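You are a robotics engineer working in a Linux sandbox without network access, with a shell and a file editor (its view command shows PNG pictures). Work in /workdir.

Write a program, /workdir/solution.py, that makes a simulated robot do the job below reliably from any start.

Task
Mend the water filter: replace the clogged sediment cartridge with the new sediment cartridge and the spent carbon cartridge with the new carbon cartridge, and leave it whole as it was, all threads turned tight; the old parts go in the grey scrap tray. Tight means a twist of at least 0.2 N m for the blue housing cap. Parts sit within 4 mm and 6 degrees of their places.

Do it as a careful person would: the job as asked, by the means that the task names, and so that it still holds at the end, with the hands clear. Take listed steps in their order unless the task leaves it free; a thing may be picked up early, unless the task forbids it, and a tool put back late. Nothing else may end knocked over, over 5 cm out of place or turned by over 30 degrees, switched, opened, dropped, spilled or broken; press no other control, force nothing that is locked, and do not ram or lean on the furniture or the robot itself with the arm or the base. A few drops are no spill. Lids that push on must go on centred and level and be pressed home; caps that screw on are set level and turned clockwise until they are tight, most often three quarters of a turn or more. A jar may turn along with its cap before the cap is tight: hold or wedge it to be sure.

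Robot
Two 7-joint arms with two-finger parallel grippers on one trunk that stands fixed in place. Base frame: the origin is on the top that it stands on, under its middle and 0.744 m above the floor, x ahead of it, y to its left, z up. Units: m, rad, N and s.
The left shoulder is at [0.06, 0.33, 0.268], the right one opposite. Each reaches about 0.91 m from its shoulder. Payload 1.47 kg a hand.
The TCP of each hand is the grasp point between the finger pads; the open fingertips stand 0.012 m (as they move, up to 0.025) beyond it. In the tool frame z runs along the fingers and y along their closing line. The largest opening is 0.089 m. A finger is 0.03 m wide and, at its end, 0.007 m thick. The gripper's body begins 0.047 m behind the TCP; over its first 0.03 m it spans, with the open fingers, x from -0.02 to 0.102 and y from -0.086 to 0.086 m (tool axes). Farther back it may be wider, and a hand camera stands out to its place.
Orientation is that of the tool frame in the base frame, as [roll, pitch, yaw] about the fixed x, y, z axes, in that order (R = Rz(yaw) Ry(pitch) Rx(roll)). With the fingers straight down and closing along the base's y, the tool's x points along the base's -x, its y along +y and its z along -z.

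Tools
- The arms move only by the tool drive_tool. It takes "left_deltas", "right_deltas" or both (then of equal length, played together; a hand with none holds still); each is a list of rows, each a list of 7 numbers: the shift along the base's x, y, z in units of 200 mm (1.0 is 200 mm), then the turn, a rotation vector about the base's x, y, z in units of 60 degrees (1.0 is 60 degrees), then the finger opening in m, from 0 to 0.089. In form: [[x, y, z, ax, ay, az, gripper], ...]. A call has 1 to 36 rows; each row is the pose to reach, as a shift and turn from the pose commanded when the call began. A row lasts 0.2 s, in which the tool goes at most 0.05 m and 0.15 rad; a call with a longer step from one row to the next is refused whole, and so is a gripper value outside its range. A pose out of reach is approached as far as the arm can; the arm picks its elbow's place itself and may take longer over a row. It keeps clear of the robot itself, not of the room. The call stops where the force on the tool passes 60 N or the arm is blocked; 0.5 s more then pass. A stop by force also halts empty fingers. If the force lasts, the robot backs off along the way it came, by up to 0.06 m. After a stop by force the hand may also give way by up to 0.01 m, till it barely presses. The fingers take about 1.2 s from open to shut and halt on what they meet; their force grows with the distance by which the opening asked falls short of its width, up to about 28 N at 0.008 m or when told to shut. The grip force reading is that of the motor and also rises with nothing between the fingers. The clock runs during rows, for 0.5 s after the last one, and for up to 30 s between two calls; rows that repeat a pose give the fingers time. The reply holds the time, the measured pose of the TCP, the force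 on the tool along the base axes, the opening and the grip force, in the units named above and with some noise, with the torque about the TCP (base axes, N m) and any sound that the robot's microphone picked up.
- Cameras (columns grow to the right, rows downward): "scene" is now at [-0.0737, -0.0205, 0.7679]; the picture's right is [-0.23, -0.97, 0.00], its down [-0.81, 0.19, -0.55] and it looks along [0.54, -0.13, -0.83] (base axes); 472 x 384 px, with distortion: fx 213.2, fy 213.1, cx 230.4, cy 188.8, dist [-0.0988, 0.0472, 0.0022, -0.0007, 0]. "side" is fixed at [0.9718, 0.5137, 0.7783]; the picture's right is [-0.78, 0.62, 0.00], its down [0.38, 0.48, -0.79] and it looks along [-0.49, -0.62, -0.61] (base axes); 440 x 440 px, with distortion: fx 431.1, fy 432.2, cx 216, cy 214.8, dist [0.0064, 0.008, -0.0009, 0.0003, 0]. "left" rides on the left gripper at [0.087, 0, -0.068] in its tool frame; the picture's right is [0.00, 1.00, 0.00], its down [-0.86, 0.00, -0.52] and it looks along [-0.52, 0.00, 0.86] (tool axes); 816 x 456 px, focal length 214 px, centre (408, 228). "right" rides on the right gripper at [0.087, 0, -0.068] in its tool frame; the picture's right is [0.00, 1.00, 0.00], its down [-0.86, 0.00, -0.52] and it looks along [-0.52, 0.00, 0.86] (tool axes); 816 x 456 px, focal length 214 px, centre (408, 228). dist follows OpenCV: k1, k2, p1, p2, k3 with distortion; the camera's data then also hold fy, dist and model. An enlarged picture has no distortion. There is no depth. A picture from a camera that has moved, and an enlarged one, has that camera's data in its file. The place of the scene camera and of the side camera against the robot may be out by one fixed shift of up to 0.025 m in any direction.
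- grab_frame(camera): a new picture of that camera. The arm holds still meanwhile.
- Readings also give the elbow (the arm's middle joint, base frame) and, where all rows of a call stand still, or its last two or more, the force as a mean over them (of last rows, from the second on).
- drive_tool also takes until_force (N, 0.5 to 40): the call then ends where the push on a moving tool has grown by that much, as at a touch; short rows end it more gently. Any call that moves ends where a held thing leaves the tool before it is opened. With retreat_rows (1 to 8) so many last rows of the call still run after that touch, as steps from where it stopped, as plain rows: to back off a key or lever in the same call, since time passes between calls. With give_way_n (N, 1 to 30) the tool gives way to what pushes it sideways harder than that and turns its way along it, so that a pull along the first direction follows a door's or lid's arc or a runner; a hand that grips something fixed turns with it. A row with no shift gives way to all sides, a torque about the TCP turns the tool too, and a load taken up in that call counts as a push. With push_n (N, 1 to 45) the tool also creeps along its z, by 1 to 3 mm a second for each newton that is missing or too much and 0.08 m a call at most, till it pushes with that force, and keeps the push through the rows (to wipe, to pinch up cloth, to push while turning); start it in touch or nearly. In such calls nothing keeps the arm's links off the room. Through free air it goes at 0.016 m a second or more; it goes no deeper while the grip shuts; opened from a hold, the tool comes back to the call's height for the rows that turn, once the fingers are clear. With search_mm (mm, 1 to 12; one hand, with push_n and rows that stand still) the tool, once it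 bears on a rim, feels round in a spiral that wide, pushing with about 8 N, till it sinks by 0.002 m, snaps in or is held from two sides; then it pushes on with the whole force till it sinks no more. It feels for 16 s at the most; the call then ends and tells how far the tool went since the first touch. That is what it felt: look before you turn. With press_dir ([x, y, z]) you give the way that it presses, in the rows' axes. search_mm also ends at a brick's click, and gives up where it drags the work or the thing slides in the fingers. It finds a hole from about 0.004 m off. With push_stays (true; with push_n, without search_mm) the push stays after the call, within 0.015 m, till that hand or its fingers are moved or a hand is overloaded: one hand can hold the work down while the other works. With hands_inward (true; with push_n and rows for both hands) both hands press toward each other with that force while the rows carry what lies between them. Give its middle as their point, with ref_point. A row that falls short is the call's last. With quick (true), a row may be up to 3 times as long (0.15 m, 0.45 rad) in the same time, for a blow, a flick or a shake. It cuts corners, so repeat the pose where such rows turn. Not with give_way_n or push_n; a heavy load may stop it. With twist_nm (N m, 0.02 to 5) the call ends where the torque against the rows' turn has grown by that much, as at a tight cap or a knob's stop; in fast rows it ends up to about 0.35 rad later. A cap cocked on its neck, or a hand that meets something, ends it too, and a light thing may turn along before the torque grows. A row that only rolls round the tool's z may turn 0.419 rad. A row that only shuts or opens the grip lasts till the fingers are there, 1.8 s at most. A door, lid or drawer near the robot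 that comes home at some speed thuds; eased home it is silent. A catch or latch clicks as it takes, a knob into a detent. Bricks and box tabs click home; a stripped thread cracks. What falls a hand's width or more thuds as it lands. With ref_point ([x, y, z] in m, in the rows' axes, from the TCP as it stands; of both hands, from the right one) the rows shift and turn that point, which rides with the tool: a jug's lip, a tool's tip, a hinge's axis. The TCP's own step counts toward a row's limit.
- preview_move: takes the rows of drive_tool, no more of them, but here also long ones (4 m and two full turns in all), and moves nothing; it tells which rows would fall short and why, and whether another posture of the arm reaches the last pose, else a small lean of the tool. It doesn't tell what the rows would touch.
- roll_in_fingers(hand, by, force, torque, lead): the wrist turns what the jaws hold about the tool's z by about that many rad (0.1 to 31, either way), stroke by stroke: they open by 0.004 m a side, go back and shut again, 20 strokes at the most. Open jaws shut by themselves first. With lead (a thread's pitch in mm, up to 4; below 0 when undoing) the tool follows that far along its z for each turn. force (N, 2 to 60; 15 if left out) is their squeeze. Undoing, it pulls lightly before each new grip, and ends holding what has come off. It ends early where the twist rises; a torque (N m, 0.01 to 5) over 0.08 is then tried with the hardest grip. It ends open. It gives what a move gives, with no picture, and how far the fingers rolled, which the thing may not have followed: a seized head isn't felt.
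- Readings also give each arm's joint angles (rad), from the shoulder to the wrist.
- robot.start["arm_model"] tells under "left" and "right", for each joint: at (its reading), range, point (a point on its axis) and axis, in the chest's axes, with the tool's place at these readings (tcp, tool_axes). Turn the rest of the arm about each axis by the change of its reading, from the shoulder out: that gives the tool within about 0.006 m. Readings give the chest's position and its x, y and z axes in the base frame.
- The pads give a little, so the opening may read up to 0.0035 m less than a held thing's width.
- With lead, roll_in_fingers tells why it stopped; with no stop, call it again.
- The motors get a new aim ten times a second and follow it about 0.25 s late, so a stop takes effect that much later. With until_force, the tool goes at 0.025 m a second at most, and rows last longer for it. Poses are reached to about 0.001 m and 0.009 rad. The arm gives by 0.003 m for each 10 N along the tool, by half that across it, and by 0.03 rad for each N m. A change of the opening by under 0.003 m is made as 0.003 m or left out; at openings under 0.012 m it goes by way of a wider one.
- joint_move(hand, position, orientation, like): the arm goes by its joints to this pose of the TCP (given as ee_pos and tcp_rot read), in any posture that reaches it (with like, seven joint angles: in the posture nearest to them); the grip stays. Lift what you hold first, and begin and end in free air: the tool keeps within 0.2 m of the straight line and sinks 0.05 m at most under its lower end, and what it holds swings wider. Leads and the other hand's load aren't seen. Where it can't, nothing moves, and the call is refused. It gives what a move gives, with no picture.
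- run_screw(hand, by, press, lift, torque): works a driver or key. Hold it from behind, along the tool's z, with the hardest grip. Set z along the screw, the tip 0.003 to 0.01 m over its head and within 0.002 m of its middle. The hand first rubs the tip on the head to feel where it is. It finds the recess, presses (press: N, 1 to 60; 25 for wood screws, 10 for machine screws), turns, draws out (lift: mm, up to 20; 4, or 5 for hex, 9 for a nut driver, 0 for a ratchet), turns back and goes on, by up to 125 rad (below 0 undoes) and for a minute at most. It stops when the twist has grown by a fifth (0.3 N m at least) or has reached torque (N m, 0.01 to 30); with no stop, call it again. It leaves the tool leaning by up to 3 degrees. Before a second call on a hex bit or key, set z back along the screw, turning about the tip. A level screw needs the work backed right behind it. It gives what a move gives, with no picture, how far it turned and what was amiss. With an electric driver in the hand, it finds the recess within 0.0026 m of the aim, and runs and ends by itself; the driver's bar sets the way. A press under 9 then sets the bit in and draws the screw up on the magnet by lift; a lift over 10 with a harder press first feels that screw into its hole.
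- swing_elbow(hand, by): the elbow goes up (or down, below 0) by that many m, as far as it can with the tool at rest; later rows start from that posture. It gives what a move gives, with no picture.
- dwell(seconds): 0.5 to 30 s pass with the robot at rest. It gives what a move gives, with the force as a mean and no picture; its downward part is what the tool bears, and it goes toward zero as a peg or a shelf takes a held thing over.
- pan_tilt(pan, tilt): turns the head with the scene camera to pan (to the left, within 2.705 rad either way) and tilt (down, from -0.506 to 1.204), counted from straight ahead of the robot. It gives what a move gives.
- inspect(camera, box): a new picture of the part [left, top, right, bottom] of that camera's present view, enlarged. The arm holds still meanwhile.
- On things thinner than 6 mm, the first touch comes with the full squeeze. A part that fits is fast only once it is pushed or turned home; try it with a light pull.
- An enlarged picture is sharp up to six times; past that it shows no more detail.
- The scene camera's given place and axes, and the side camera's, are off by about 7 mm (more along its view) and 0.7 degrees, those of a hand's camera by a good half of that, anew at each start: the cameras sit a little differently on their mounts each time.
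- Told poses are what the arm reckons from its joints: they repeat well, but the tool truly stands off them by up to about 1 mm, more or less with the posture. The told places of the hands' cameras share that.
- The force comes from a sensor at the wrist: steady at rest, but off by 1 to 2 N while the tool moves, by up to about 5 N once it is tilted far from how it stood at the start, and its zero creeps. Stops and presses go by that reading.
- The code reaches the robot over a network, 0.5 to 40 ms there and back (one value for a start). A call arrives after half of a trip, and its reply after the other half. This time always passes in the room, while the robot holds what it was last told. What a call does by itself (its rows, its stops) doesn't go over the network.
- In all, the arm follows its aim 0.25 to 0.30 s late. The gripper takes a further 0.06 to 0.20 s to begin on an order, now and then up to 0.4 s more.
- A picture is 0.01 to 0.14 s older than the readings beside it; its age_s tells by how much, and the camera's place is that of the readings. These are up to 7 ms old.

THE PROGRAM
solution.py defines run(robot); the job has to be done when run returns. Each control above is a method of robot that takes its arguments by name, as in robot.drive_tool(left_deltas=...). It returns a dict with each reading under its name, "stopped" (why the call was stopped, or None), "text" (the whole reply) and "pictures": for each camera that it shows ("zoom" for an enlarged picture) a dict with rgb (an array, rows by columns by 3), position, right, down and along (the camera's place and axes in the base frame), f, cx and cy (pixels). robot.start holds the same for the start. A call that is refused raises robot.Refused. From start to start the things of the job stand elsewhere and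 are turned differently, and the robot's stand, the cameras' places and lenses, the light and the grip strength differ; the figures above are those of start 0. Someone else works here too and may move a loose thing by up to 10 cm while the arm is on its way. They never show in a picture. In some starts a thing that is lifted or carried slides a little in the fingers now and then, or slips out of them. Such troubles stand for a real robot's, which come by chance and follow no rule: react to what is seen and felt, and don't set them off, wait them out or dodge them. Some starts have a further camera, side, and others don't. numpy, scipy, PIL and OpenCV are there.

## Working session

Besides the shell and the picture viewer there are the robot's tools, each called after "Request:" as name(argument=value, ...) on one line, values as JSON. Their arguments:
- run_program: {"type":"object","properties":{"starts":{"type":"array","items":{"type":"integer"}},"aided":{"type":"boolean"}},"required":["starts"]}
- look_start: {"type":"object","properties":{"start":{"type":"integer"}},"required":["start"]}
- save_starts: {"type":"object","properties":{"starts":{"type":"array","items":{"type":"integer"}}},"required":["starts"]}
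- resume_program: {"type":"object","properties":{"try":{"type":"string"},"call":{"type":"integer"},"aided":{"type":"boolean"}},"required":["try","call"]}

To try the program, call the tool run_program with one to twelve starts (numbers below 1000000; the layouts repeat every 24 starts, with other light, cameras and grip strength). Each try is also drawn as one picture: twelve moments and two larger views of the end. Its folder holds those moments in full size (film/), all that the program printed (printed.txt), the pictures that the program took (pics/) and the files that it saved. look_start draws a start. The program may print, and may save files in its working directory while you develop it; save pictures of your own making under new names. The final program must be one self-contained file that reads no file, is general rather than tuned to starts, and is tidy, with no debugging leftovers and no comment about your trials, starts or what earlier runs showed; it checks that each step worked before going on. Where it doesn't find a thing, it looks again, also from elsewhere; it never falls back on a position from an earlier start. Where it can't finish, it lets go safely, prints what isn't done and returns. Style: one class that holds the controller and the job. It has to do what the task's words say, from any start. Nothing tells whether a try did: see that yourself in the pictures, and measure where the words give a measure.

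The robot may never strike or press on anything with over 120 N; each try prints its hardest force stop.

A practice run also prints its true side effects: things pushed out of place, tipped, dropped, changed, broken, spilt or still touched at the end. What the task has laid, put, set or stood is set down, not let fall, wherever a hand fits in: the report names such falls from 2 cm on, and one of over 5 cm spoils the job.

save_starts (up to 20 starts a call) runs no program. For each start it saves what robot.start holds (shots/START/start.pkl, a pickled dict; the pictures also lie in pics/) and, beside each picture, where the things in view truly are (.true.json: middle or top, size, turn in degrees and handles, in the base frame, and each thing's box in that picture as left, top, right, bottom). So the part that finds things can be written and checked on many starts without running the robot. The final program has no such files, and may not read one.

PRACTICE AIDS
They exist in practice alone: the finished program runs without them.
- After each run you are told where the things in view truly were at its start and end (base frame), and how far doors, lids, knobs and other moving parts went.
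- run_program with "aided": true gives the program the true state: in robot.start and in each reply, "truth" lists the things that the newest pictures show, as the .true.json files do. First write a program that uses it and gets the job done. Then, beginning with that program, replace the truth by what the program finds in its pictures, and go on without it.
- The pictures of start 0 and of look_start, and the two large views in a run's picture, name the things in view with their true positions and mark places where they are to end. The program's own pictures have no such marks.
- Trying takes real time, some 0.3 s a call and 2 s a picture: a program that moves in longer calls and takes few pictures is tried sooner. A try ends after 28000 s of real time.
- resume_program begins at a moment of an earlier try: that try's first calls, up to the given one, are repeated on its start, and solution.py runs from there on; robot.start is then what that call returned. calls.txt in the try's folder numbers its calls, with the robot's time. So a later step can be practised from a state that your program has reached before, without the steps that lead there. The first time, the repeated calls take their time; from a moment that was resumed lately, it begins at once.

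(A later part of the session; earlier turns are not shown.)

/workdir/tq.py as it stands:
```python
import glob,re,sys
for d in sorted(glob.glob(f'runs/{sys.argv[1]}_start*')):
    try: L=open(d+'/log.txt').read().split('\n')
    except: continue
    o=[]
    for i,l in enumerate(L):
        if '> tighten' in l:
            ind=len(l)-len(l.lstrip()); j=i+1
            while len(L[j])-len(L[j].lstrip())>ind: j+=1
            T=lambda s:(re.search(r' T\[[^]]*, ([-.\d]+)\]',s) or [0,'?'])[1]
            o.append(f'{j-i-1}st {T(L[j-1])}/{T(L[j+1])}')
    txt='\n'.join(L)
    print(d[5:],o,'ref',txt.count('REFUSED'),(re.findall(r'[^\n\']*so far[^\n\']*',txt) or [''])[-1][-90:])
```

```bash
cd /workdir && grep -n -B2 -A2 "REFUSED" runs/032_start271/log.txt | sed -E 's/ F\[.*//' | cut -c1-330
```

```text
53-  > set_down [goal[ 0.488 -0.308  0.058],goal[ 0.488 -0.308  0.02 ],goal[ 0.488 -0.308  0.02 ]..56]
54-    #38 . rJ t80.5 p[0.4377, -0.6039, 0.1195] q[-0.58, -0.01, -0.05, 2.54, -0.27, 0.25, 0.56]
55:    REFUSED joint_move it found no way there; nothing moved {'position': array([ 0.53, -0.54,  0.19]), 'like': array([-1.05,  0.03,  0.39,  2.54, -0.92, -0.3 ,  0.26])}
56-    #39 . rJ t81.9 p[0.6096, -0.4014, 0.2649] q[-0.09, -0.09, -0.07, 2.35, -0.62, 0.19, 0.38]
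57:    REFUSED joint_move it found no way there; nothing moved {'position': array([ 0.54, -0.24,  0.15]), 'like': array([-0.64,  0.16,  0.47,  2.54, -1.15, -0.44,  0.24])}
58-    #40 . rJ t83.3 p[0.6026, -0.2773, 0.345] q[-0.0, -0.24, 0.1, 2.31, -0.27, 0.31, 0.24]
59:    REFUSED joint_move it found no way there; nothing moved {'position': array([ 0.61, -0.32,  0.2 ]), 'like': array([-0.63,  0.15,  0.41,  2.42, -0.93, -0.38,  0.39])}
60:    REFUSED joint_move it found no way there; nothing moved {'position': array([ 0.62, -0.34,  0.2 ]), 'like': array([-0.31,  0.18,  0.05,  2.42, -0.84, -0.47,  0.13])}
61-    #41 . rJ t84.4 p[0.5554, -0.3271, 0.5171] q[-0.21, -0.55, 0.23, 2.23, -0.53, 0.44, 0.46]
62:    REFUSED joint_move it found no way there; nothing moved {'position': array([ 0.59, -0.33,  0.33]), 'like': array([-0.36, -0.16,  0.06,  2.4 , -1.25, -0.38,  0.29])}
63-    #42 . rJ t85.6 p[0.4946, -0.2396, 0.3547] q[-0.02, -0.67, 0.23, 2.66, -0.61, 0.28, 0.66]
64-    #43 . rJ t87.3 p[0.5159, -0.1355, 0.2392] q[-0.02, -0.09, 0.11, 2.66, -0.88, -0.55, 0.52]
65-    #44 . rJ t92.5 p[0.4395, -0.1135, 0.2204] q[1.63, -1.71, -1.51, 2.88, 0.66, -0.36, -1.8]
66:    REFUSED joint_move it found no way there; nothing moved {'position': array([ 0.48, -0.32,  0.13]), 'like': array([-0.63,  0.61,  0.  ,  2.52, -1.42, -1.25,  0.01])}
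67-    #45 . rJ t93.7 p[0.4409, -0.1188, 0.1988] q[1.64, -1.58, -1.53, 2.89, 0.58, -0.35, -1.73]
68-    #46 . rJ t95.2 p[0.4721, -0.2764, 0.2773] q[0.96, -1.07, -1.02, 2.83, 1.0, 0.12, -2.09]
```

Request:
run_program(starts=[279,280,281,282,283,284,285,286], aided=true)

```text
start 279: the program ran to its end; ended at 777 s after 444 calls; force stops 0; side effects: none; picture: runs/033_start279/film.png
truly, at the start (base frame, m): three stage water filter middle [0.51, -0.217, 0.056], turned 32.0 degrees; new sediment cartridge middle [0.06, -0.23, 0.015], turned 90.0 degrees; new carbon cartridge middle [0.257, -0.269, 0.065], turned -41.0 degrees; resin cartridge middle [0.586, -0.184, 0.087], turned 32.0 degrees; blue housing cap middle [0.437, -0.278, 0.142], turned 32.0 degrees; blue housing cap middle [0.512, -0.231, 0.142], turned 32.0 degrees; blue housing cap middle [0.586, -0.184, 0.142], turned 32.0 degrees; clogged sediment cartridge middle [0.437, -0.278, 0.087], turned 32.0 degrees; spent carbon cartridge middle [0.512, -0.231, 0.087], turned 32.0 degrees; filter scrap top [0.817, -0.143, -0.004], turned 11.0 degrees; cartridge board middle [0.201, -0.215, -0.003], turned 0.0 degrees; water filter leaflet middle [0.496, 0.209, 0.125], turned 12.0 degrees
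truly, at the end (base frame, m): three stage water filter middle [0.51, -0.217, 0.056], turned 32.0 degrees; new sediment cartridge middle [0.438, -0.278, 0.087], turned 162.0 degrees; new carbon cartridge middle [0.511, -0.23, 0.087], turned -162.0 degrees; resin cartridge middle [0.586, -0.184, 0.087], turned 32.0 degrees; blue housing cap middle [0.437, -0.278, 0.142], turned -41.0 degrees; blue housing cap middle [0.512, -0.231, 0.142], turned -31.0 degrees; blue housing cap middle [0.586, -0.184, 0.142], turned 32.0 degrees; clogged sediment cartridge middle [0.819, -0.186, 0.058], turned -27.0 degrees; spent carbon cartridge middle [0.77, -0.105, 0.058], turned 17.0 degrees; filter scrap top [0.817, -0.143, -0.004], turned 11.0 degrees
The filter is mended. |  sim 776.7 wall 824

start 280: the program ran to its end; ended at 712 s after 408 calls; force stops 0; side effects: none; picture: runs/033_start280/film.png
truly, at the start (base frame, m): three stage water filter middle [0.478, -0.252, 0.062], turned 7.0 degrees; new sediment cartridge middle [0.08, -0.177, 0.022], turned -92.0 degrees; new carbon cartridge middle [0.172, -0.263, 0.07], turned 133.0 degrees; resin cartridge middle [0.56, -0.254, 0.092], turned 7.0 degrees; blue housing cap middle [0.388, -0.274, 0.147], turned 7.0 degrees; blue housing cap middle [0.474, -0.264, 0.147], turned 7.0 degrees; blue housing cap middle [0.56, -0.254, 0.147], turned 7.0 degrees; clogged sediment cartridge middle [0.388, -0.274, 0.092], turned 7.0 degrees; spent carbon cartridge middle [0.474, -0.264, 0.092], turned 7.0 degrees; filter scrap top [0.795, -0.173, 0.004], turned 21.0 degrees; water filter leaflet middle [0.471, 0.166, 0.132], turned 8.0 degrees; cartridge board middle [0.227, -0.209, 0.004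], turned -2.0 degrees
truly, at the end (base frame, m): three stage water filter middle [0.478, -0.252, 0.062], turned 7.0 degrees; new sediment cartridge middle [0.389, -0.275, 0.092], turned 9.0 degrees; new carbon cartridge middle [0.473, -0.265, 0.092], turned -167.0 degrees; resin cartridge middle [0.559, -0.254, 0.092], turned 7.0 degrees; blue housing cap middle [0.388, -0.274, 0.147], turned 91.0 degrees; blue housing cap middle [0.474, -0.264, 0.147], turned -22.0 degrees; blue housing cap middle [0.559, -0.254, 0.147], turned 7.0 degrees; clogged sediment cartridge middle [0.777, -0.13, 0.065], turned 78.0 degrees; spent carbon cartridge middle [0.768, -0.228, 0.065], turned 25.0 degrees; filter scrap top [0.795, -0.173, 0.004], turned 21.0 degrees
Trouble: the fingers missed the carbon housing's cap. | The filter is mended. |  sim 712.3 wall 789

start 281: the program ran to its end; ended at 643 s after 366 calls; force stops 0; side effects: none; picture: runs/033_start281/film.png
truly, at the start (base frame, m): three stage water filter middle [0.568, -0.263, 0.054], turned 9.0 degrees; new sediment cartridge middle [0.188, -0.214, 0.062], turned 60.0 degrees; new carbon cartridge middle [0.207, -0.293, 0.062], turned 114.0 degrees; resin cartridge middle [0.646, -0.263, 0.083], turned 9.0 degrees; blue housing cap middle [0.482, -0.288, 0.137], turned 75.0 degrees; blue housing cap middle [0.564, -0.275, 0.136], turned 9.0 degrees; blue housing cap middle [0.646, -0.263, 0.136], turned 9.0 degrees; clogged sediment cartridge middle [0.482, -0.288, 0.083], turned 9.0 degrees; spent carbon cartridge middle [0.564, -0.275, 0.083], turned 9.0 degrees; filter scrap top [0.827, -0.178, -0.002], turned 1.0 degrees; water filter leaflet middle [0.554, 0.175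, 0.126], turned -7.0 degrees; cartridge board middle [0.252, -0.232, -0.001], turned -4.0 degrees
truly, at the end (base frame, m): three stage water filter middle [0.568, -0.263, 0.054], turned 9.0 degrees; new sediment cartridge middle [0.481, -0.289, 0.083], turned 119.0 degrees; new carbon cartridge middle [0.565, -0.277, 0.083], turned 23.0 degrees; resin cartridge middle [0.646, -0.263, 0.083], turned 9.0 degrees; blue housing cap middle [0.482, -0.288, 0.136], turned 67.0 degrees; blue housing cap middle [0.564, -0.276, 0.136], turned -3.0 degrees; blue housing cap middle [0.646, -0.263, 0.136], turned 9.0 degrees; clogged sediment cartridge middle [0.82, -0.224, 0.057], turned 55.0 degrees; spent carbon cartridge middle [0.783, -0.131, 0.057], turned 8.0 degrees; filter scrap top [0.827, -0.178, -0.002], turned 1.0 degrees
The filter is mended. |  sim 643.3 wall 718

start 282: the program ran to its end; ended at 585 s after 340 calls; force stops 0; side effects: none; picture: runs/033_start282/film.png
truly, at the start (base frame, m): three stage water filter middle [0.591, -0.06, 0.05], turned 101.0 degrees; new sediment cartridge middle [0.428, -0.385, 0.058], turned -123.0 degrees; new carbon cartridge middle [0.638, -0.297, 0.058], turned -116.0 degrees; resin cartridge middle [0.587, 0.017, 0.079], turned 101.0 degrees; blue housing cap middle [0.62, -0.143, 0.13], turned 101.0 degrees; blue housing cap middle [0.603, -0.063, 0.132], turned -80.0 degrees; blue housing cap middle [0.587, 0.017, 0.13], turned 101.0 degrees; clogged sediment cartridge middle [0.62, -0.143, 0.079], turned 101.0 degrees; spent carbon cartridge middle [0.603, -0.063, 0.079], turned 101.0 degrees; filter scrap top [0.554, 0.23, -0.005], turned 97.0 degrees; water filter leaflet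 middle [0.193, -0.014, 0.124], turned 92.0 degrees; cartridge board middle [0.545, -0.353, -0.004], turned 83.0 degrees; grey scrap tray middle [0.554, 0.23, 0.01], turned 97.0 degrees
truly, at the end (base frame, m): three stage water filter middle [0.591, -0.06, 0.05], turned 101.0 degrees; new sediment cartridge middle [0.62, -0.142, 0.079], turned -169.0 degrees; new carbon cartridge middle [0.604, -0.063, 0.079], turned -41.0 degrees; resin cartridge middle [0.587, 0.017, 0.079], turned 101.0 degrees; blue housing cap middle [0.619, -0.143, 0.13], turned 67.0 degrees; blue housing cap middle [0.603, -0.063, 0.13], turned 4.0 degrees; blue housing cap middle [0.587, 0.017, 0.13], turned 101.0 degrees; clogged sediment cartridge middle [0.508, 0.227, 0.053], turned 102.0 degrees; spent carbon cartridge middle [0.597, 0.237, 0.053], turned 162.0 degrees; filter scrap top [0.554, 0.23, -0.005], turned 97.0 degrees
The filter is mended. |  sim 585.3 wall 699

start 283: the program ran to its end; ended at 682 s after 400 calls; force stops 0; side effects: none; picture: runs/033_start283/film.png
truly, at the start (base frame, m): three stage water filter middle [0.631, 0.064, 0.06], turned 98.0 degrees; new sediment cartridge middle [0.608, -0.368, 0.021], turned -178.0 degrees; new carbon cartridge middle [0.341, -0.249, 0.021], turned -90.0 degrees; resin cartridge middle [0.632, 0.142, 0.089], turned 98.0 degrees; blue housing cap middle [0.655, -0.023, 0.143], turned 141.0 degrees; blue housing cap middle [0.643, 0.06, 0.143], turned -150.0 degrees; blue housing cap middle [0.632, 0.142, 0.142], turned 98.0 degrees; clogged sediment cartridge middle [0.655, -0.023, 0.089], turned 98.0 degrees; spent carbon cartridge middle [0.643, 0.06, 0.089], turned 98.0 degrees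; filter scrap top [0.559, 0.359, 0.004], turned 81.0 degrees; water filter leaflet middle [0.21, 0.083, 0.132], turned 85.0 degrees; cartridge board middle [0.551, -0.208, 0.005], turned 90.0 degrees
truly, at the end (base frame, m): three stage water filter middle [0.634, 0.065, 0.06], turned 92.0 degrees; new sediment cartridge middle [0.649, -0.023, 0.089], turned -145.0 degrees; new carbon cartridge middle [0.646, 0.059, 0.089], turned -121.0 degrees; resin cartridge middle [0.64, 0.143, 0.089], turned 93.0 degrees; blue housing cap middle [0.649, -0.023, 0.142], turned 35.0 degrees; blue housing cap middle [0.645, 0.06, 0.142], turned 110.0 degrees; blue housing cap middle [0.642, 0.143, 0.142], turned 92.0 degrees; clogged sediment cartridge middle [0.601, 0.354, 0.063], turned 158.0 degrees; spent carbon cartridge middle [0.512, 0.366, 0.063], turned 171.0 degrees; filter scrap top [0.559, 0.359, 0.004], turned 81.0 degrees
The filter is mended. |  sim 682.4 wall 763

start 284: the program ran to its end; ended at 588 s after 327 calls; force stops 0; side effects: none; picture: runs/033_start284/film.png
truly, at the start (base frame, m): three stage water filter middle [0.562, -0.048, 0.056], turned 89.0 degrees; new sediment cartridge middle [0.551, -0.434, 0.066], turned -84.0 degrees; new carbon cartridge middle [0.489, -0.285, 0.066], turned 155.0 degrees; resin cartridge middle [0.574, 0.031, 0.086], turned 89.0 degrees; blue housing cap middle [0.573, -0.138, 0.142], turned -117.0 degrees; blue housing cap middle [0.573, -0.054, 0.142], turned -102.0 degrees; blue housing cap middle [0.574, 0.031, 0.14], turned 89.0 degrees; clogged sediment cartridge middle [0.573, -0.138, 0.086], turned 89.0 degrees; spent carbon cartridge middle [0.573, -0.054, 0.086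], turned 89.0 degrees; filter scrap top [0.573, 0.222, -0.001], turned 92.0 degrees; water filter leaflet middle [0.167, 0.003, 0.128], turned 87.0 degrees
truly, at the end (base frame, m): three stage water filter middle [0.562, -0.048, 0.056], turned 89.0 degrees; new sediment cartridge middle [0.573, -0.138, 0.086], turned -145.0 degrees; new carbon cartridge middle [0.575, -0.053, 0.086], turned -115.0 degrees; resin cartridge middle [0.574, 0.031, 0.086], turned 89.0 degrees; blue housing cap middle [0.572, -0.139, 0.14], turned 132.0 degrees; blue housing cap middle [0.573, -0.054, 0.14], turned 85.0 degrees; blue housing cap middle [0.574, 0.031, 0.14], turned 89.0 degrees; clogged sediment cartridge middle [0.526, 0.228, 0.059], turned 90.0 degrees; spent carbon cartridge middle [0.617, 0.233, 0.059], turned 164.0 degrees; filter scrap top [0.573, 0.222, -0.001], turned 92.0 degrees
The filter is mended. |  sim 587.7 wall 688

start 285: the program ran to its end; ended at 766 s after 438 calls; force stops 0; side effects: none; picture: runs/033_start285/film.png
truly, at the start (base frame, m): three stage water filter middle [0.583, 0.025, 0.062], turned 74.0 degrees; new sediment cartridge middle [0.563, -0.201, 0.07], turned -162.0 degrees; new carbon cartridge middle [0.519, -0.427, 0.021], turned 1.0 degrees; resin cartridge middle [0.617, 0.1, 0.093], turned 74.0 degrees; blue housing cap middle [0.569, -0.068, 0.148], turned 74.0 degrees; blue housing cap middle [0.593, 0.016, 0.149], turned 148.0 degrees; blue housing cap middle [0.617, 0.1, 0.148], turned 74.0 degrees; clogged sediment cartridge middle [0.569, -0.068, 0.093], turned 74.0 degrees; spent carbon cartridge middle [0.593, 0.016, 0.093], turned 74.0 degrees; filter scrap top [0.551,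 0.31, 0.003], turned 90.0 degrees; water filter leaflet middle [0.186, 0.045, 0.131], turned 82.0 degrees
truly, at the end (base frame, m): three stage water filter middle [0.583, 0.025, 0.062], turned 74.0 degrees; new sediment cartridge middle [0.57, -0.068, 0.093], turned 108.0 degrees; new carbon cartridge middle [0.593, 0.015, 0.093], turned 79.0 degrees; resin cartridge middle [0.617, 0.1, 0.093], turned 74.0 degrees; blue housing cap middle [0.569, -0.068, 0.148], turned 120.0 degrees; blue housing cap middle [0.593, 0.016, 0.148], turned 173.0 degrees; blue housing cap middle [0.617, 0.1, 0.148], turned 74.0 degrees; clogged sediment cartridge middle [0.593, 0.306, 0.065], turned 149.0 degrees; spent carbon cartridge middle [0.504, 0.31, 0.065], turned 89.0 degrees; filter scrap top [0.551, 0.31, 0.003], turned 90.0 degrees
Trouble: the spent carbon cartridge slipped out of the fingers. | The filter is mended. |  sim 765.6 wall 851

start 286: the program ran to its end; ended at 761 s after 447 calls; force stops 0; side effects: none; picture: runs/033_start286/film.png
truly, at the start (base frame, m): three stage water filter middle [0.57, -0.01, 0.058], turned 72.0 degrees; new sediment cartridge middle [0.589, -0.271, 0.067], turned -10.0 degrees; new carbon cartridge middle [0.557, -0.36, 0.067], turned -120.0 degrees; resin cartridge middle [0.606, 0.063, 0.088], turned 72.0 degrees; blue housing cap middle [0.554, -0.101, 0.143], turned 72.0 degrees; blue housing cap middle [0.58, -0.019, 0.143], turned 72.0 degrees; blue housing cap middle [0.606, 0.063, 0.143], turned 72.0 degrees; clogged sediment cartridge middle [0.554, -0.101, 0.088], turned 72.0 degrees; spent carbon cartridge middle [0.58, -0.019, 0.088], turned 72.0 degrees; filter scrap top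 [0.562, 0.28, 0.0], turned 92.0 degrees; water filter leaflet middle [0.212, 0.03, 0.128], turned 90.0 degrees
truly, at the end (base frame, m): three stage water filter middle [0.57, -0.01, 0.058], turned 73.0 degrees; new sediment cartridge middle [0.554, -0.101, 0.088], turned -84.0 degrees; new carbon cartridge middle [0.58, -0.018, 0.088], turned -48.0 degrees; resin cartridge middle [0.606, 0.063, 0.088], turned 73.0 degrees; blue housing cap middle [0.554, -0.101, 0.143], turned 118.0 degrees; blue housing cap middle [0.58, -0.019, 0.143], turned -42.0 degrees; blue housing cap middle [0.606, 0.063, 0.143], turned 73.0 degrees; clogged sediment cartridge middle [0.516, 0.219, 0.061], turned 87.0 degrees; spent carbon cartridge middle [0.602, 0.278, 0.061], turned 178.0 degrees; filter scrap top [0.562, 0.28, 0.0], turned 92.0 degrees
Trouble: the clogged sediment cartridge is not in the tray. | Trouble: the carbon housing's cap slipped out of the fingers. | The filter is mended. |  sim 761.0 wall 849
```

```bash
cd /workdir && python3 tq.py 033; sed -n 31,82p runs/032_start271/log.txt | sed -E 's/ T\[[^]]*\]//' | cut -c1-200
```

```text
033_start279 ['4st 0.6/0.0', '5st 0.46/0.0'] ref 0 
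033_start280 ['13st 0.58/0.01', '5st 0.56/0.01'] ref 0 
033_start281 ['10st 0.57/0.01', '13st 0.54/0.0'] ref 0 
033_start282 ['12st 0.55/0.01', '12st 0.58/0.0'] ref 0 
033_start283 ['4st 0.55/-0.01', '8st 0.59/0.0'] ref 0 
033_start284 ['3st 0.6/0.01', '3st 0.54/0.02'] ref 0 
033_start285 ['5st 0.52/0.02', '2st 0.52/0.01'] ref 1 
033_start286 ['4st 0.5/0.0', '6st 0.64/0.0'] ref 0 
 > locate <new sediment cartridge [ 0.3771 -0.4674  0.0178] [0.17 0.99 0.  ]>
  #22 . rJ t55.9 p[0.3372, -0.3523, 0.2108] q[-0.06, -0.67, -0.02, 2.67, -0.0, 1.14, -0.71] F[0.0, 0.0, 0.0] w0.0889 g0.0 ez0.53   
  #23 pic 
  #24 . rJ t58.2 p[0.3395, -0.3657, 0.21] q[-0.13, -0.66, 0.0, 2.67, 0.0, 1.13, 0.62] F[-0.2, 0.0, -0.1] w0.0889 g0.2 ez0.53   
  #25 . rJ t60.4 p[0.3401, -0.3799, 0.2103] q[-0.2, -0.65, 0.02, 2.66, 0.02, 1.13, 1.94] F[0.0, -0.1, -0.1] w0.0889 g0.0 ez0.53   
  #26 pic 
  #27 . rJ t61.9 p[0.3635, -0.4618, 0.2111] q[-0.41, -0.46, 0.0, 2.52, 0.0, 1.08, 1.34] F[-0.1, 0.0, -0.1] w0.0889 g0.0 ez0.55   
  #28 pic 
  = search <new sediment cartridge [ 0.3771 -0.4674  0.0178] [0.17 0.99 0.  ]> [ 0.3771 -0.4674  0.0178] -> [[0.6349,[ 0.378  -0.4672  0.0185],[0.1834 0.983  0.    ]],[0.6340,[ 0.3775 -0.4673  0.0204]
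  = polish <new sediment cartridge [ 0.3764 -0.4677  0.0201] [0.18 0.98 0.01]> -> 0.4091   (0.2s)
 > restand <new sediment cartridge [ 0.3764 -0.4677  0.0201] [0.18 0.98 0.01]> [V,V,V] [ 0.6238 -0.0831  0.0886]
  = plan <new sediment cartridge [ 0.3764 -0.4677  0.0201] [0.18 0.98 0.01]> -> plan(right c0.16 hold([-0.0182  0.      0.0205],[ 0.949 -0.    -0.315]) open 0.068 [[ 0.3722 -0.4912  0.0335],z[ 0.06  0
  > pick plan(right c0.16 hold([-0.0182  0.      0.0205],[ 0.949 -0.    -0.315]) open 0.068 [[ 0.3722 -0.4912  0.0335],z[ 0.06  0.32 -0.95]]) [V,V,V]
   #29 . r t68.6 p[0.3634, -0.4613, 0.211] q[-0.41, -0.46, 0.0, 2.53, 0.0, 1.08, 1.34] F[-0.2, -0.1, -0.1] w0.068 g0.0 ez0.55   
   #30 . rJ t69.9 p[0.3733, -0.4909, 0.0982] q[-0.6, -0.06, -0.03, 2.51, 0.39, 0.88, 0.84] F[-0.3, -0.8, -1.2] w0.068 g0.0 ez0.56   
   #32 pic 
   = polish <new sediment cartridge [ 0.3763 -0.4669  0.0216] [-0.18 -0.98  0.01]> -> 0.7647   (0.3s)
   #33 . r t71.0 p[0.3731, -0.4899, 0.0986] q[-0.59, -0.08, -0.02, 2.53, 0.37, 0.86, 0.86] F[-0.1, -0.8, -0.7] w0.068 g0.0 ez0.56   
   #34 . r t74.1 p[0.3724, -0.4898, 0.0355] q[-0.58, 0.1, -0.01, 2.56, 0.47, 0.67, 0.75] F[-0.1, -0.8, -0.9] w0.068 g0.0 ez0.55 {'until_force': 5}  
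   #35 . r t76.0 p[0.3723, -0.49, 0.0356] q[-0.58, 0.1, -0.02, 2.56, 0.47, 0.67, 0.76] F[-0.1, -0.9, -0.8] w0.0431 g26.8 ez0.55   
   #36 . r t77.5 p[0.3727, -0.4897, 0.0503] q[-0.58, 0.05, -0.02, 2.56, 0.45, 0.71, 0.79] F[-0.2, -0.9, -1.4] w0.0431 g26.7 ez0.56 {'until_force': 7}  
   #37 . r t78.6 p[0.3726, -0.4892, 0.0853] q[-0.58, -0.05, -0.03, 2.54, 0.39, 0.81, 0.85] F[-0.3, -0.9, -1.7] w0.0431 g27.1 ez0.56   
  > set_down [goal[ 0.488 -0.308  0.058],goal[ 0.488 -0.308  0.02 ],goal[ 0.488 -0.308  0.02 ]..56]
    #38 . rJ t80.5 p[0.4377, -0.6039, 0.1195] q[-0.58, -0.01, -0.05, 2.54, -0.27, 0.25, 0.56] F[-0.6, 1.7, -0.9] w0.0431 g27.3 ez0.56   
    REFUSED joint_move it found no way there; nothing moved {'position': array([ 0.53, -0.54,  0.19]), 'like': array([-1.05,  0.03,  0.39,  2.54, -0.92, -0.3 ,  0.26])}
    #39 . rJ t81.9 p[0.6096, -0.4014, 0.2649] q[-0.09, -0.09, -0.07, 2.35, -0.62, 0.19, 0.38] F[-1.6, 2.9, -2.3] w0.0431 g27.4 ez0.56   
    REFUSED joint_move it found no way there; nothing moved {'position': array([ 0.54, -0.24,  0.15]), 'like': array([-0.64,  0.16,  0.47,  2.54, -1.15, -0.44,  0.24])}
    #40 . rJ t83.3 p[0.6026, -0.2773, 0.345] q[-0.0, -0.24, 0.1, 2.31, -0.27, 0.31, 0.24] F[-1.9, 2.9, -3.1] w0.0431 g27.5 ez0.56   
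    REFUSED joint_move it found no way there; nothing moved {'position': array([ 0.61, -0.32,  0.2 ]), 'like': array([-0.63,  0.15,  0.41,  2.42, -0.93, -0.38,  0.39])}
    REFUSED joint_move it found no way there; nothing moved {'position': array([ 0.62, -0.34,  0.2 ]), 'like': array([-0.31,  0.18,  0.05,  2.42, -0.84, -0.47,  0.13])}
    #41 . rJ t84.4 p[0.5554, -0.3271, 0.5171] q[-0.21, -0.55, 0.23, 2.23, -0.53, 0.44, 0.46] F[-3.3, 4.6, -2.8] w0.0431 g26.8 ez0.54   
    REFUSED joint_move it found no way there; nothing moved {'position': array([ 0.59, -0.33,  0.33]), 'like': array([-0.36, -0.16,  0.06,  2.4 , -1.25, -0.38,  0.29])}
    #42 . rJ t85.6 p[0.4946, -0.2396, 0.3547] q[-0.02, -0.67, 0.23, 2.66, -0.61, 0.28, 0.66] F[-2.7, 3.3, -2.8] w0.0431 g26.8 ez0.53   
    #43 . rJ t87.3 p[0.5159, -0.1355, 0.2392] q[-0.02, -0.09, 0.11, 2.66, -0.88, -0.55, 0.52] F[-2.3, 1.2, -4.0] w0.0431 g27.1 ez0.56   
    #44 . rJ t92.5 p[0.4395, -0.1135, 0.2204] q[1.63, -1.71, -1.51, 2.88, 0.66, -0.36, -1.8] F[-4.0, -1.3, -3.9] w0.0431 g27.2 ez0.23   
    REFUSED joint_move it found no way there; nothing moved {'position': array([ 0.48, -0.32,  0.13]), 'like': array([-0.63,  0.61,  0.  ,  2.52, -1.42, -1.25,  0.01])}
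    #45 . rJ t93.7 p[0.4409, -0.1188, 0.1988] q[1.64, -1.58, -1.53, 2.89, 0.58, -0.35, -1.73] F[-3.4, -1.2, -3.8] w0.0431 g27.1 ez0.27   
    #46 . rJ t95.2 p[0.4721, -0.2764, 0.2773] q[0.96, -1.07, -1.02, 2.83, 1.0, 0.12, -2.09] F[-3.4, 0.4, -4.6] w0.0431 g27.2 ez0.43   
    #47 . rJ t96.8 p[0.4681, -0.3128, 0.2303] q[0.24, -0.5, -0.49, 2.75, 1.39, 0.64, -2.41] F[-2.5, 0.3, -4.2] w0.0431 g27.5 ez0.55   
    #48 . rJ t99.1 p[0.4787, -0.3175, 0.1311] q[-0.25, 0.04, -0.19, 2.69, 1.77, 1.15, -2.72] F[-3.1, 0.2, -4.1] w0.0431 g27.3 ez0.56   
   = carry_to -> [[[ 0.4783 -0.3177  0.0813],z[ 0.67  0.67 -0.32]],0.0683]   (0.6s)
    #50 . r t99.8 p[0.4788, -0.3175, 0.1312] q[-0.25, 0.04, -0.19, 2.69, 1.77, 1.15, -2.72] F[-3.2, 0.1, -4.0] w0.0431 g27.3 ez0.56   
    #51 . r t102.2 p[0.4785, -0.3175, 0.0963] q[-0.25, 0.18, -0.19, 2.66, 1.81, 1.2, -2.83] F[-3.2, 0.0, -3.0] w0.0431 g27.0 ez0.55 {'until_force': 3.5} STOP stopped in row 8 (right hand): the force o
   = lower [[ 0.4783 -0.3177  0.0813],z[ 0.67  0.67 -0.32]] 0.0200 -> 0.0150   (0.0s)
   #52 . r t103.7 p[0.4785, -0.3175, 0.0962] q[-0.25, 0.18, -0.19, 2.66, 1.81, 1.2, -2.83] F[-3.2, 0.3, -3.4] w0.0684 g0.1 ez0.55   
   #53 . r t105.2 p[0.4784, -0.3174, 0.1613] q[-0.24, -0.07, -0.19, 2.71, 1.72, 1.11, -2.62] F[-3.1, 0.2, -3.6] w0.0689 g0.1 ez0.56   
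   #54 pic TRUE new sediment[0.496, -0.302, 0.067]y100t0
   = in_sight <new sediment cartridge [ 0.4882 -0.3079  0.0725] [0. 0. 1.]> 0.1540 -> True   (0.0s)
> stand_up <new carbon cartridge [ 0.5102 -0.4865  0.0191] [0.13 0.99 0.  ]>
 > locate <new carbon cartridge [ 0.5102 -0.4865  0.0191] [0.13 0.99 0.  ]>
  #55 . rJ t106.3 p[0.4893, -0.3197, 0.2237] q[-0.24, -0.23, -0.18, 2.71, 1.72, 1.1, -2.61] F[-3.6, 0.4, -3.8] w0.0684 g0.1 ez0.56   
  #56 . rJ t108.1 p[0.4443, -0.2873, 0.2192] q[-0.15, -0.3, -0.11, 2.52, 0.86, 1.07, -1.64] F[-1.0, -1.3, -2.1] w0.0689 g0.1 ez0.56   
```

```bash
cd /workdir && grep -n -B32 -A22 "^Trouble: the clogged" runs/033_start286/log.txt | sed -E 's/ q\[[^]]*\]//; s/ ez[0-9.]*//; s/ T\[[^]]*\]//' | cut -c1-200; grep -n "three stage" runs/033_start283/log.txt | cut -c1-80
```

```text
112-  > pick plan(right c0.67 hold([-0.0094  0.      0.0608],[ 0.199 -0.    -0.98 ]) open 0.069 [[ 0.5512 -0.1025  0.1511],z[ 0.17  0.1  -0.98]]) [V,V]
113-   #83 . r t166.1 p[0.5468, -0.069, 0.2744] F[-0.4, -0.5, -0.6] w0.0688 g0.2   
114-   #84 . rJ t167.7 p[0.5503, -0.1024, 0.2166] F[0.0, -0.2, -0.2] w0.0688 g0.2   
115-   #86 pic 
116-   = refit_filter -> True [ 0.5798 -0.019   7.5448]  (1.0s)
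117-   #87 . r t169.4 p[0.5504, -0.1023, 0.2166] F[0.1, -0.4, -0.2] w0.0688 g0.0   
118-   #88 . r t172.7 p[0.5509, -0.1025, 0.1509] F[-0.1, -0.1, -0.3] w0.0688 g0.1 {'until_force': 5}  
119-   #89 . r t174.7 p[0.5504, -0.1026, 0.151] F[-0.4, -0.2, -0.3] w0.0449 g27.0   
120-   #90 . r t175.8 p[0.5495, -0.1027, 0.1653] F[-0.4, -0.3, -2.5] w0.0449 g20.1 {'until_force': 7}  
121-   #91 . r t177.8 p[0.5499, -0.1022, 0.2637] F[-0.2, -0.1, -2.5] w0.0449 g27.0   
122- > set_down [goal[0.471 0.189 0.062],goal[0.471 0.219 0.062],goal[0.471 0.309 0.062]..12]
123-   #92 . rJ t178.8 p[0.5434, -0.1043, 0.3543] F[-0.1, -0.6, -1.7] w0.0449 g27.1   
124-   #93 . rJ t180.5 p[0.5164, 0.2224, 0.2629] F[-0.1, -0.2, -1.9] w0.0449 g27.5   
125-   #94 . rJ t182.2 p[0.5144, 0.2172, 0.1768] F[-0.3, -0.3, -2.2] w0.0449 g26.8   
126-  = carry_to -> [[[0.514  0.217  0.1234],z[ 0.14  0.14 -0.98]],0.0692]   (0.1s)
127-   #96 . r t183.8 p[0.5135, 0.2167, 0.1762] F[0.0, -0.4, -1.6] w0.0449 g26.5   
128-   #97 . r t186.2 p[0.5145, 0.2173, 0.1378] F[-0.2, -1.0, 1.4] w0.0449 g27.1 {'until_force': 3.5}  
129-   #98 . r t187.4 p[0.514, 0.2173, 0.1378] F[-0.3, -0.9, -0.7] w0.0449 g26.9 {'until_force': 3.5} STOP stopped in row 4 (right hand): the force on the tool changed by as much as was asked; the com
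130-  = lower [[0.514  0.217  0.1234],z[ 0.14  0.14 -0.98]] 0.0200 -> 0.0144   (0.0s)
131-  #99 . r t189.2 p[0.5141, 0.2172, 0.1377] F[-0.3, -0.6, -0.1] w0.0692 g0.1   
132-  #100 . r t190.7 p[0.514, 0.2168, 0.2023] F[-0.1, -0.3, -0.3] w0.0692 g0.0   
133-  #101 pic TRUE clogged sedi[0.516, 0.219, 0.061]y87t0
134-  = in_sight <clogged sediment cartridge [0.5159 0.2193 0.0763] [ 0. -0.  1.]> 0.1540 -> True   (0.0s)
135- #102 . rJ t192.9 p[0.6052, -0.1989, 0.3778] F[-0.3, -0.3, -0.2] w0.0692 g0.1   
136- #103 . rJ t194.3 p[0.3836, -0.5274, 0.4227] F[0.2, -0.7, -0.6] w0.0692 g0.1   
137- #104 . lJ t197.0 p[0.4775, 0.256, 0.25] F[0.0, -0.1, 0.0] w0.0888 g0.0   
138- #105 pic 
139- #106 . lJ t199.2 p[0.4892, 0.268, 0.2498] F[-0.2, 0.3, 0.0] w0.0888 g0.0   
140- #107 . lJ t201.4 p[0.5005, 0.2804, 0.2495] F[0.0, 0.1, 0.0] w0.0888 g0.0   
141- #108 pic 
142- = find_tray [0.516  0.264  0.0145] -> solid[0.56  0.276 0.015]   (0.3s)
143- !! scrap_old: the clogged sediment cartridge is not in the tray
144:Trouble: the clogged sediment cartridge is not in the tray.
145-> recover
146- #109 . lJ t203.2 p[0.5061, 0.0641, 0.251] F[-0.2, -0.1, 0.1] w0.0888 g0.2   
147- #110 pic 
148- #111 . lJ t204.6 p[0.5495, 0.0272, 0.2689] F[0.0, 0.2, 0.2] w0.0888 g0.1   
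149- #112 . lJ t205.8 p[0.5729, 0.0067, 0.2752] F[-0.2, -0.2, 0.1] w0.0888 g0.0   
150- #113 pic 
151- = refit_filter -> True [ 0.5797 -0.0189  7.5467]  (0.7s)
152-> scrap_old 0
153- #114 . lJ t208.2 p[0.5431, 0.2869, 0.2495] F[0.1, 0.3, 0.4] w0.0888 g0.0   
154- #115 pic 
155- #116 . lJ t210.6 p[0.4546, 0.324, 0.2254] F[0.2, 0.2, 0.2] w0.0888 g0.1   
156- #117 pic 
157- = find_tray [0.56   0.276  0.0145] -> solid[0.556 0.276 0.015]   (0.3s)
158- > take <clogged sediment cartridge [0.5159 0.2193 0.0763] [ 0. -0.  1.]> [goal[0.632 0.233 0.062],goal[0.602 0.232 0.062],goal[0.512 0.23  0.062]..12]
159-  > locate <clogged sediment cartridge [0.5159 0.2193 0.0763] [ 0. -0.  1.]>
160-   #118 . lJ t212.9 p[0.484, 0.29, 0.2344] F[-0.1, 0.1, 0.0] w0.0888 g0.0   
161-   #119 . lJ t214.9 p[0.5061, 0.258, 0.2405] F[-0.1, 0.0, 0.1] w0.0888 g0.1   
162-   #120 pic 
163-   #121 . lJ t217.2 p[0.4987, 0.2231, 0.2403] F[-0.1, 0.0, 0.1] w0.0888 g0.1   
164-   #122 . lJ t219.3 p[0.4891, 0.1893, 0.2402] F[0.0, 0.1, -0.1] w0.0888 g0.0   
165-   #123 pic 
166-   = search <clogged sediment cartridge [0.5159 0.2193 0.0763] [ 0. -0.  1.]> [0.5159 0.2193 0.0763] -> [[0.7594,[0.5161 0.2184 0.0631],[0. 0. 1.]],[0.7235,[0.5156 0.2178 0.063 ],[ 0.0037 -0.0101 
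7:  #5 pic TRUE three stage [0.631, 0.064, 0.06]y98t0 new sediment[0.608, -0.368
305: #239 pic TRUE three stage [0.633, 0.064, 0.06]y97t0 resin cartri[0.635, 0.1
```

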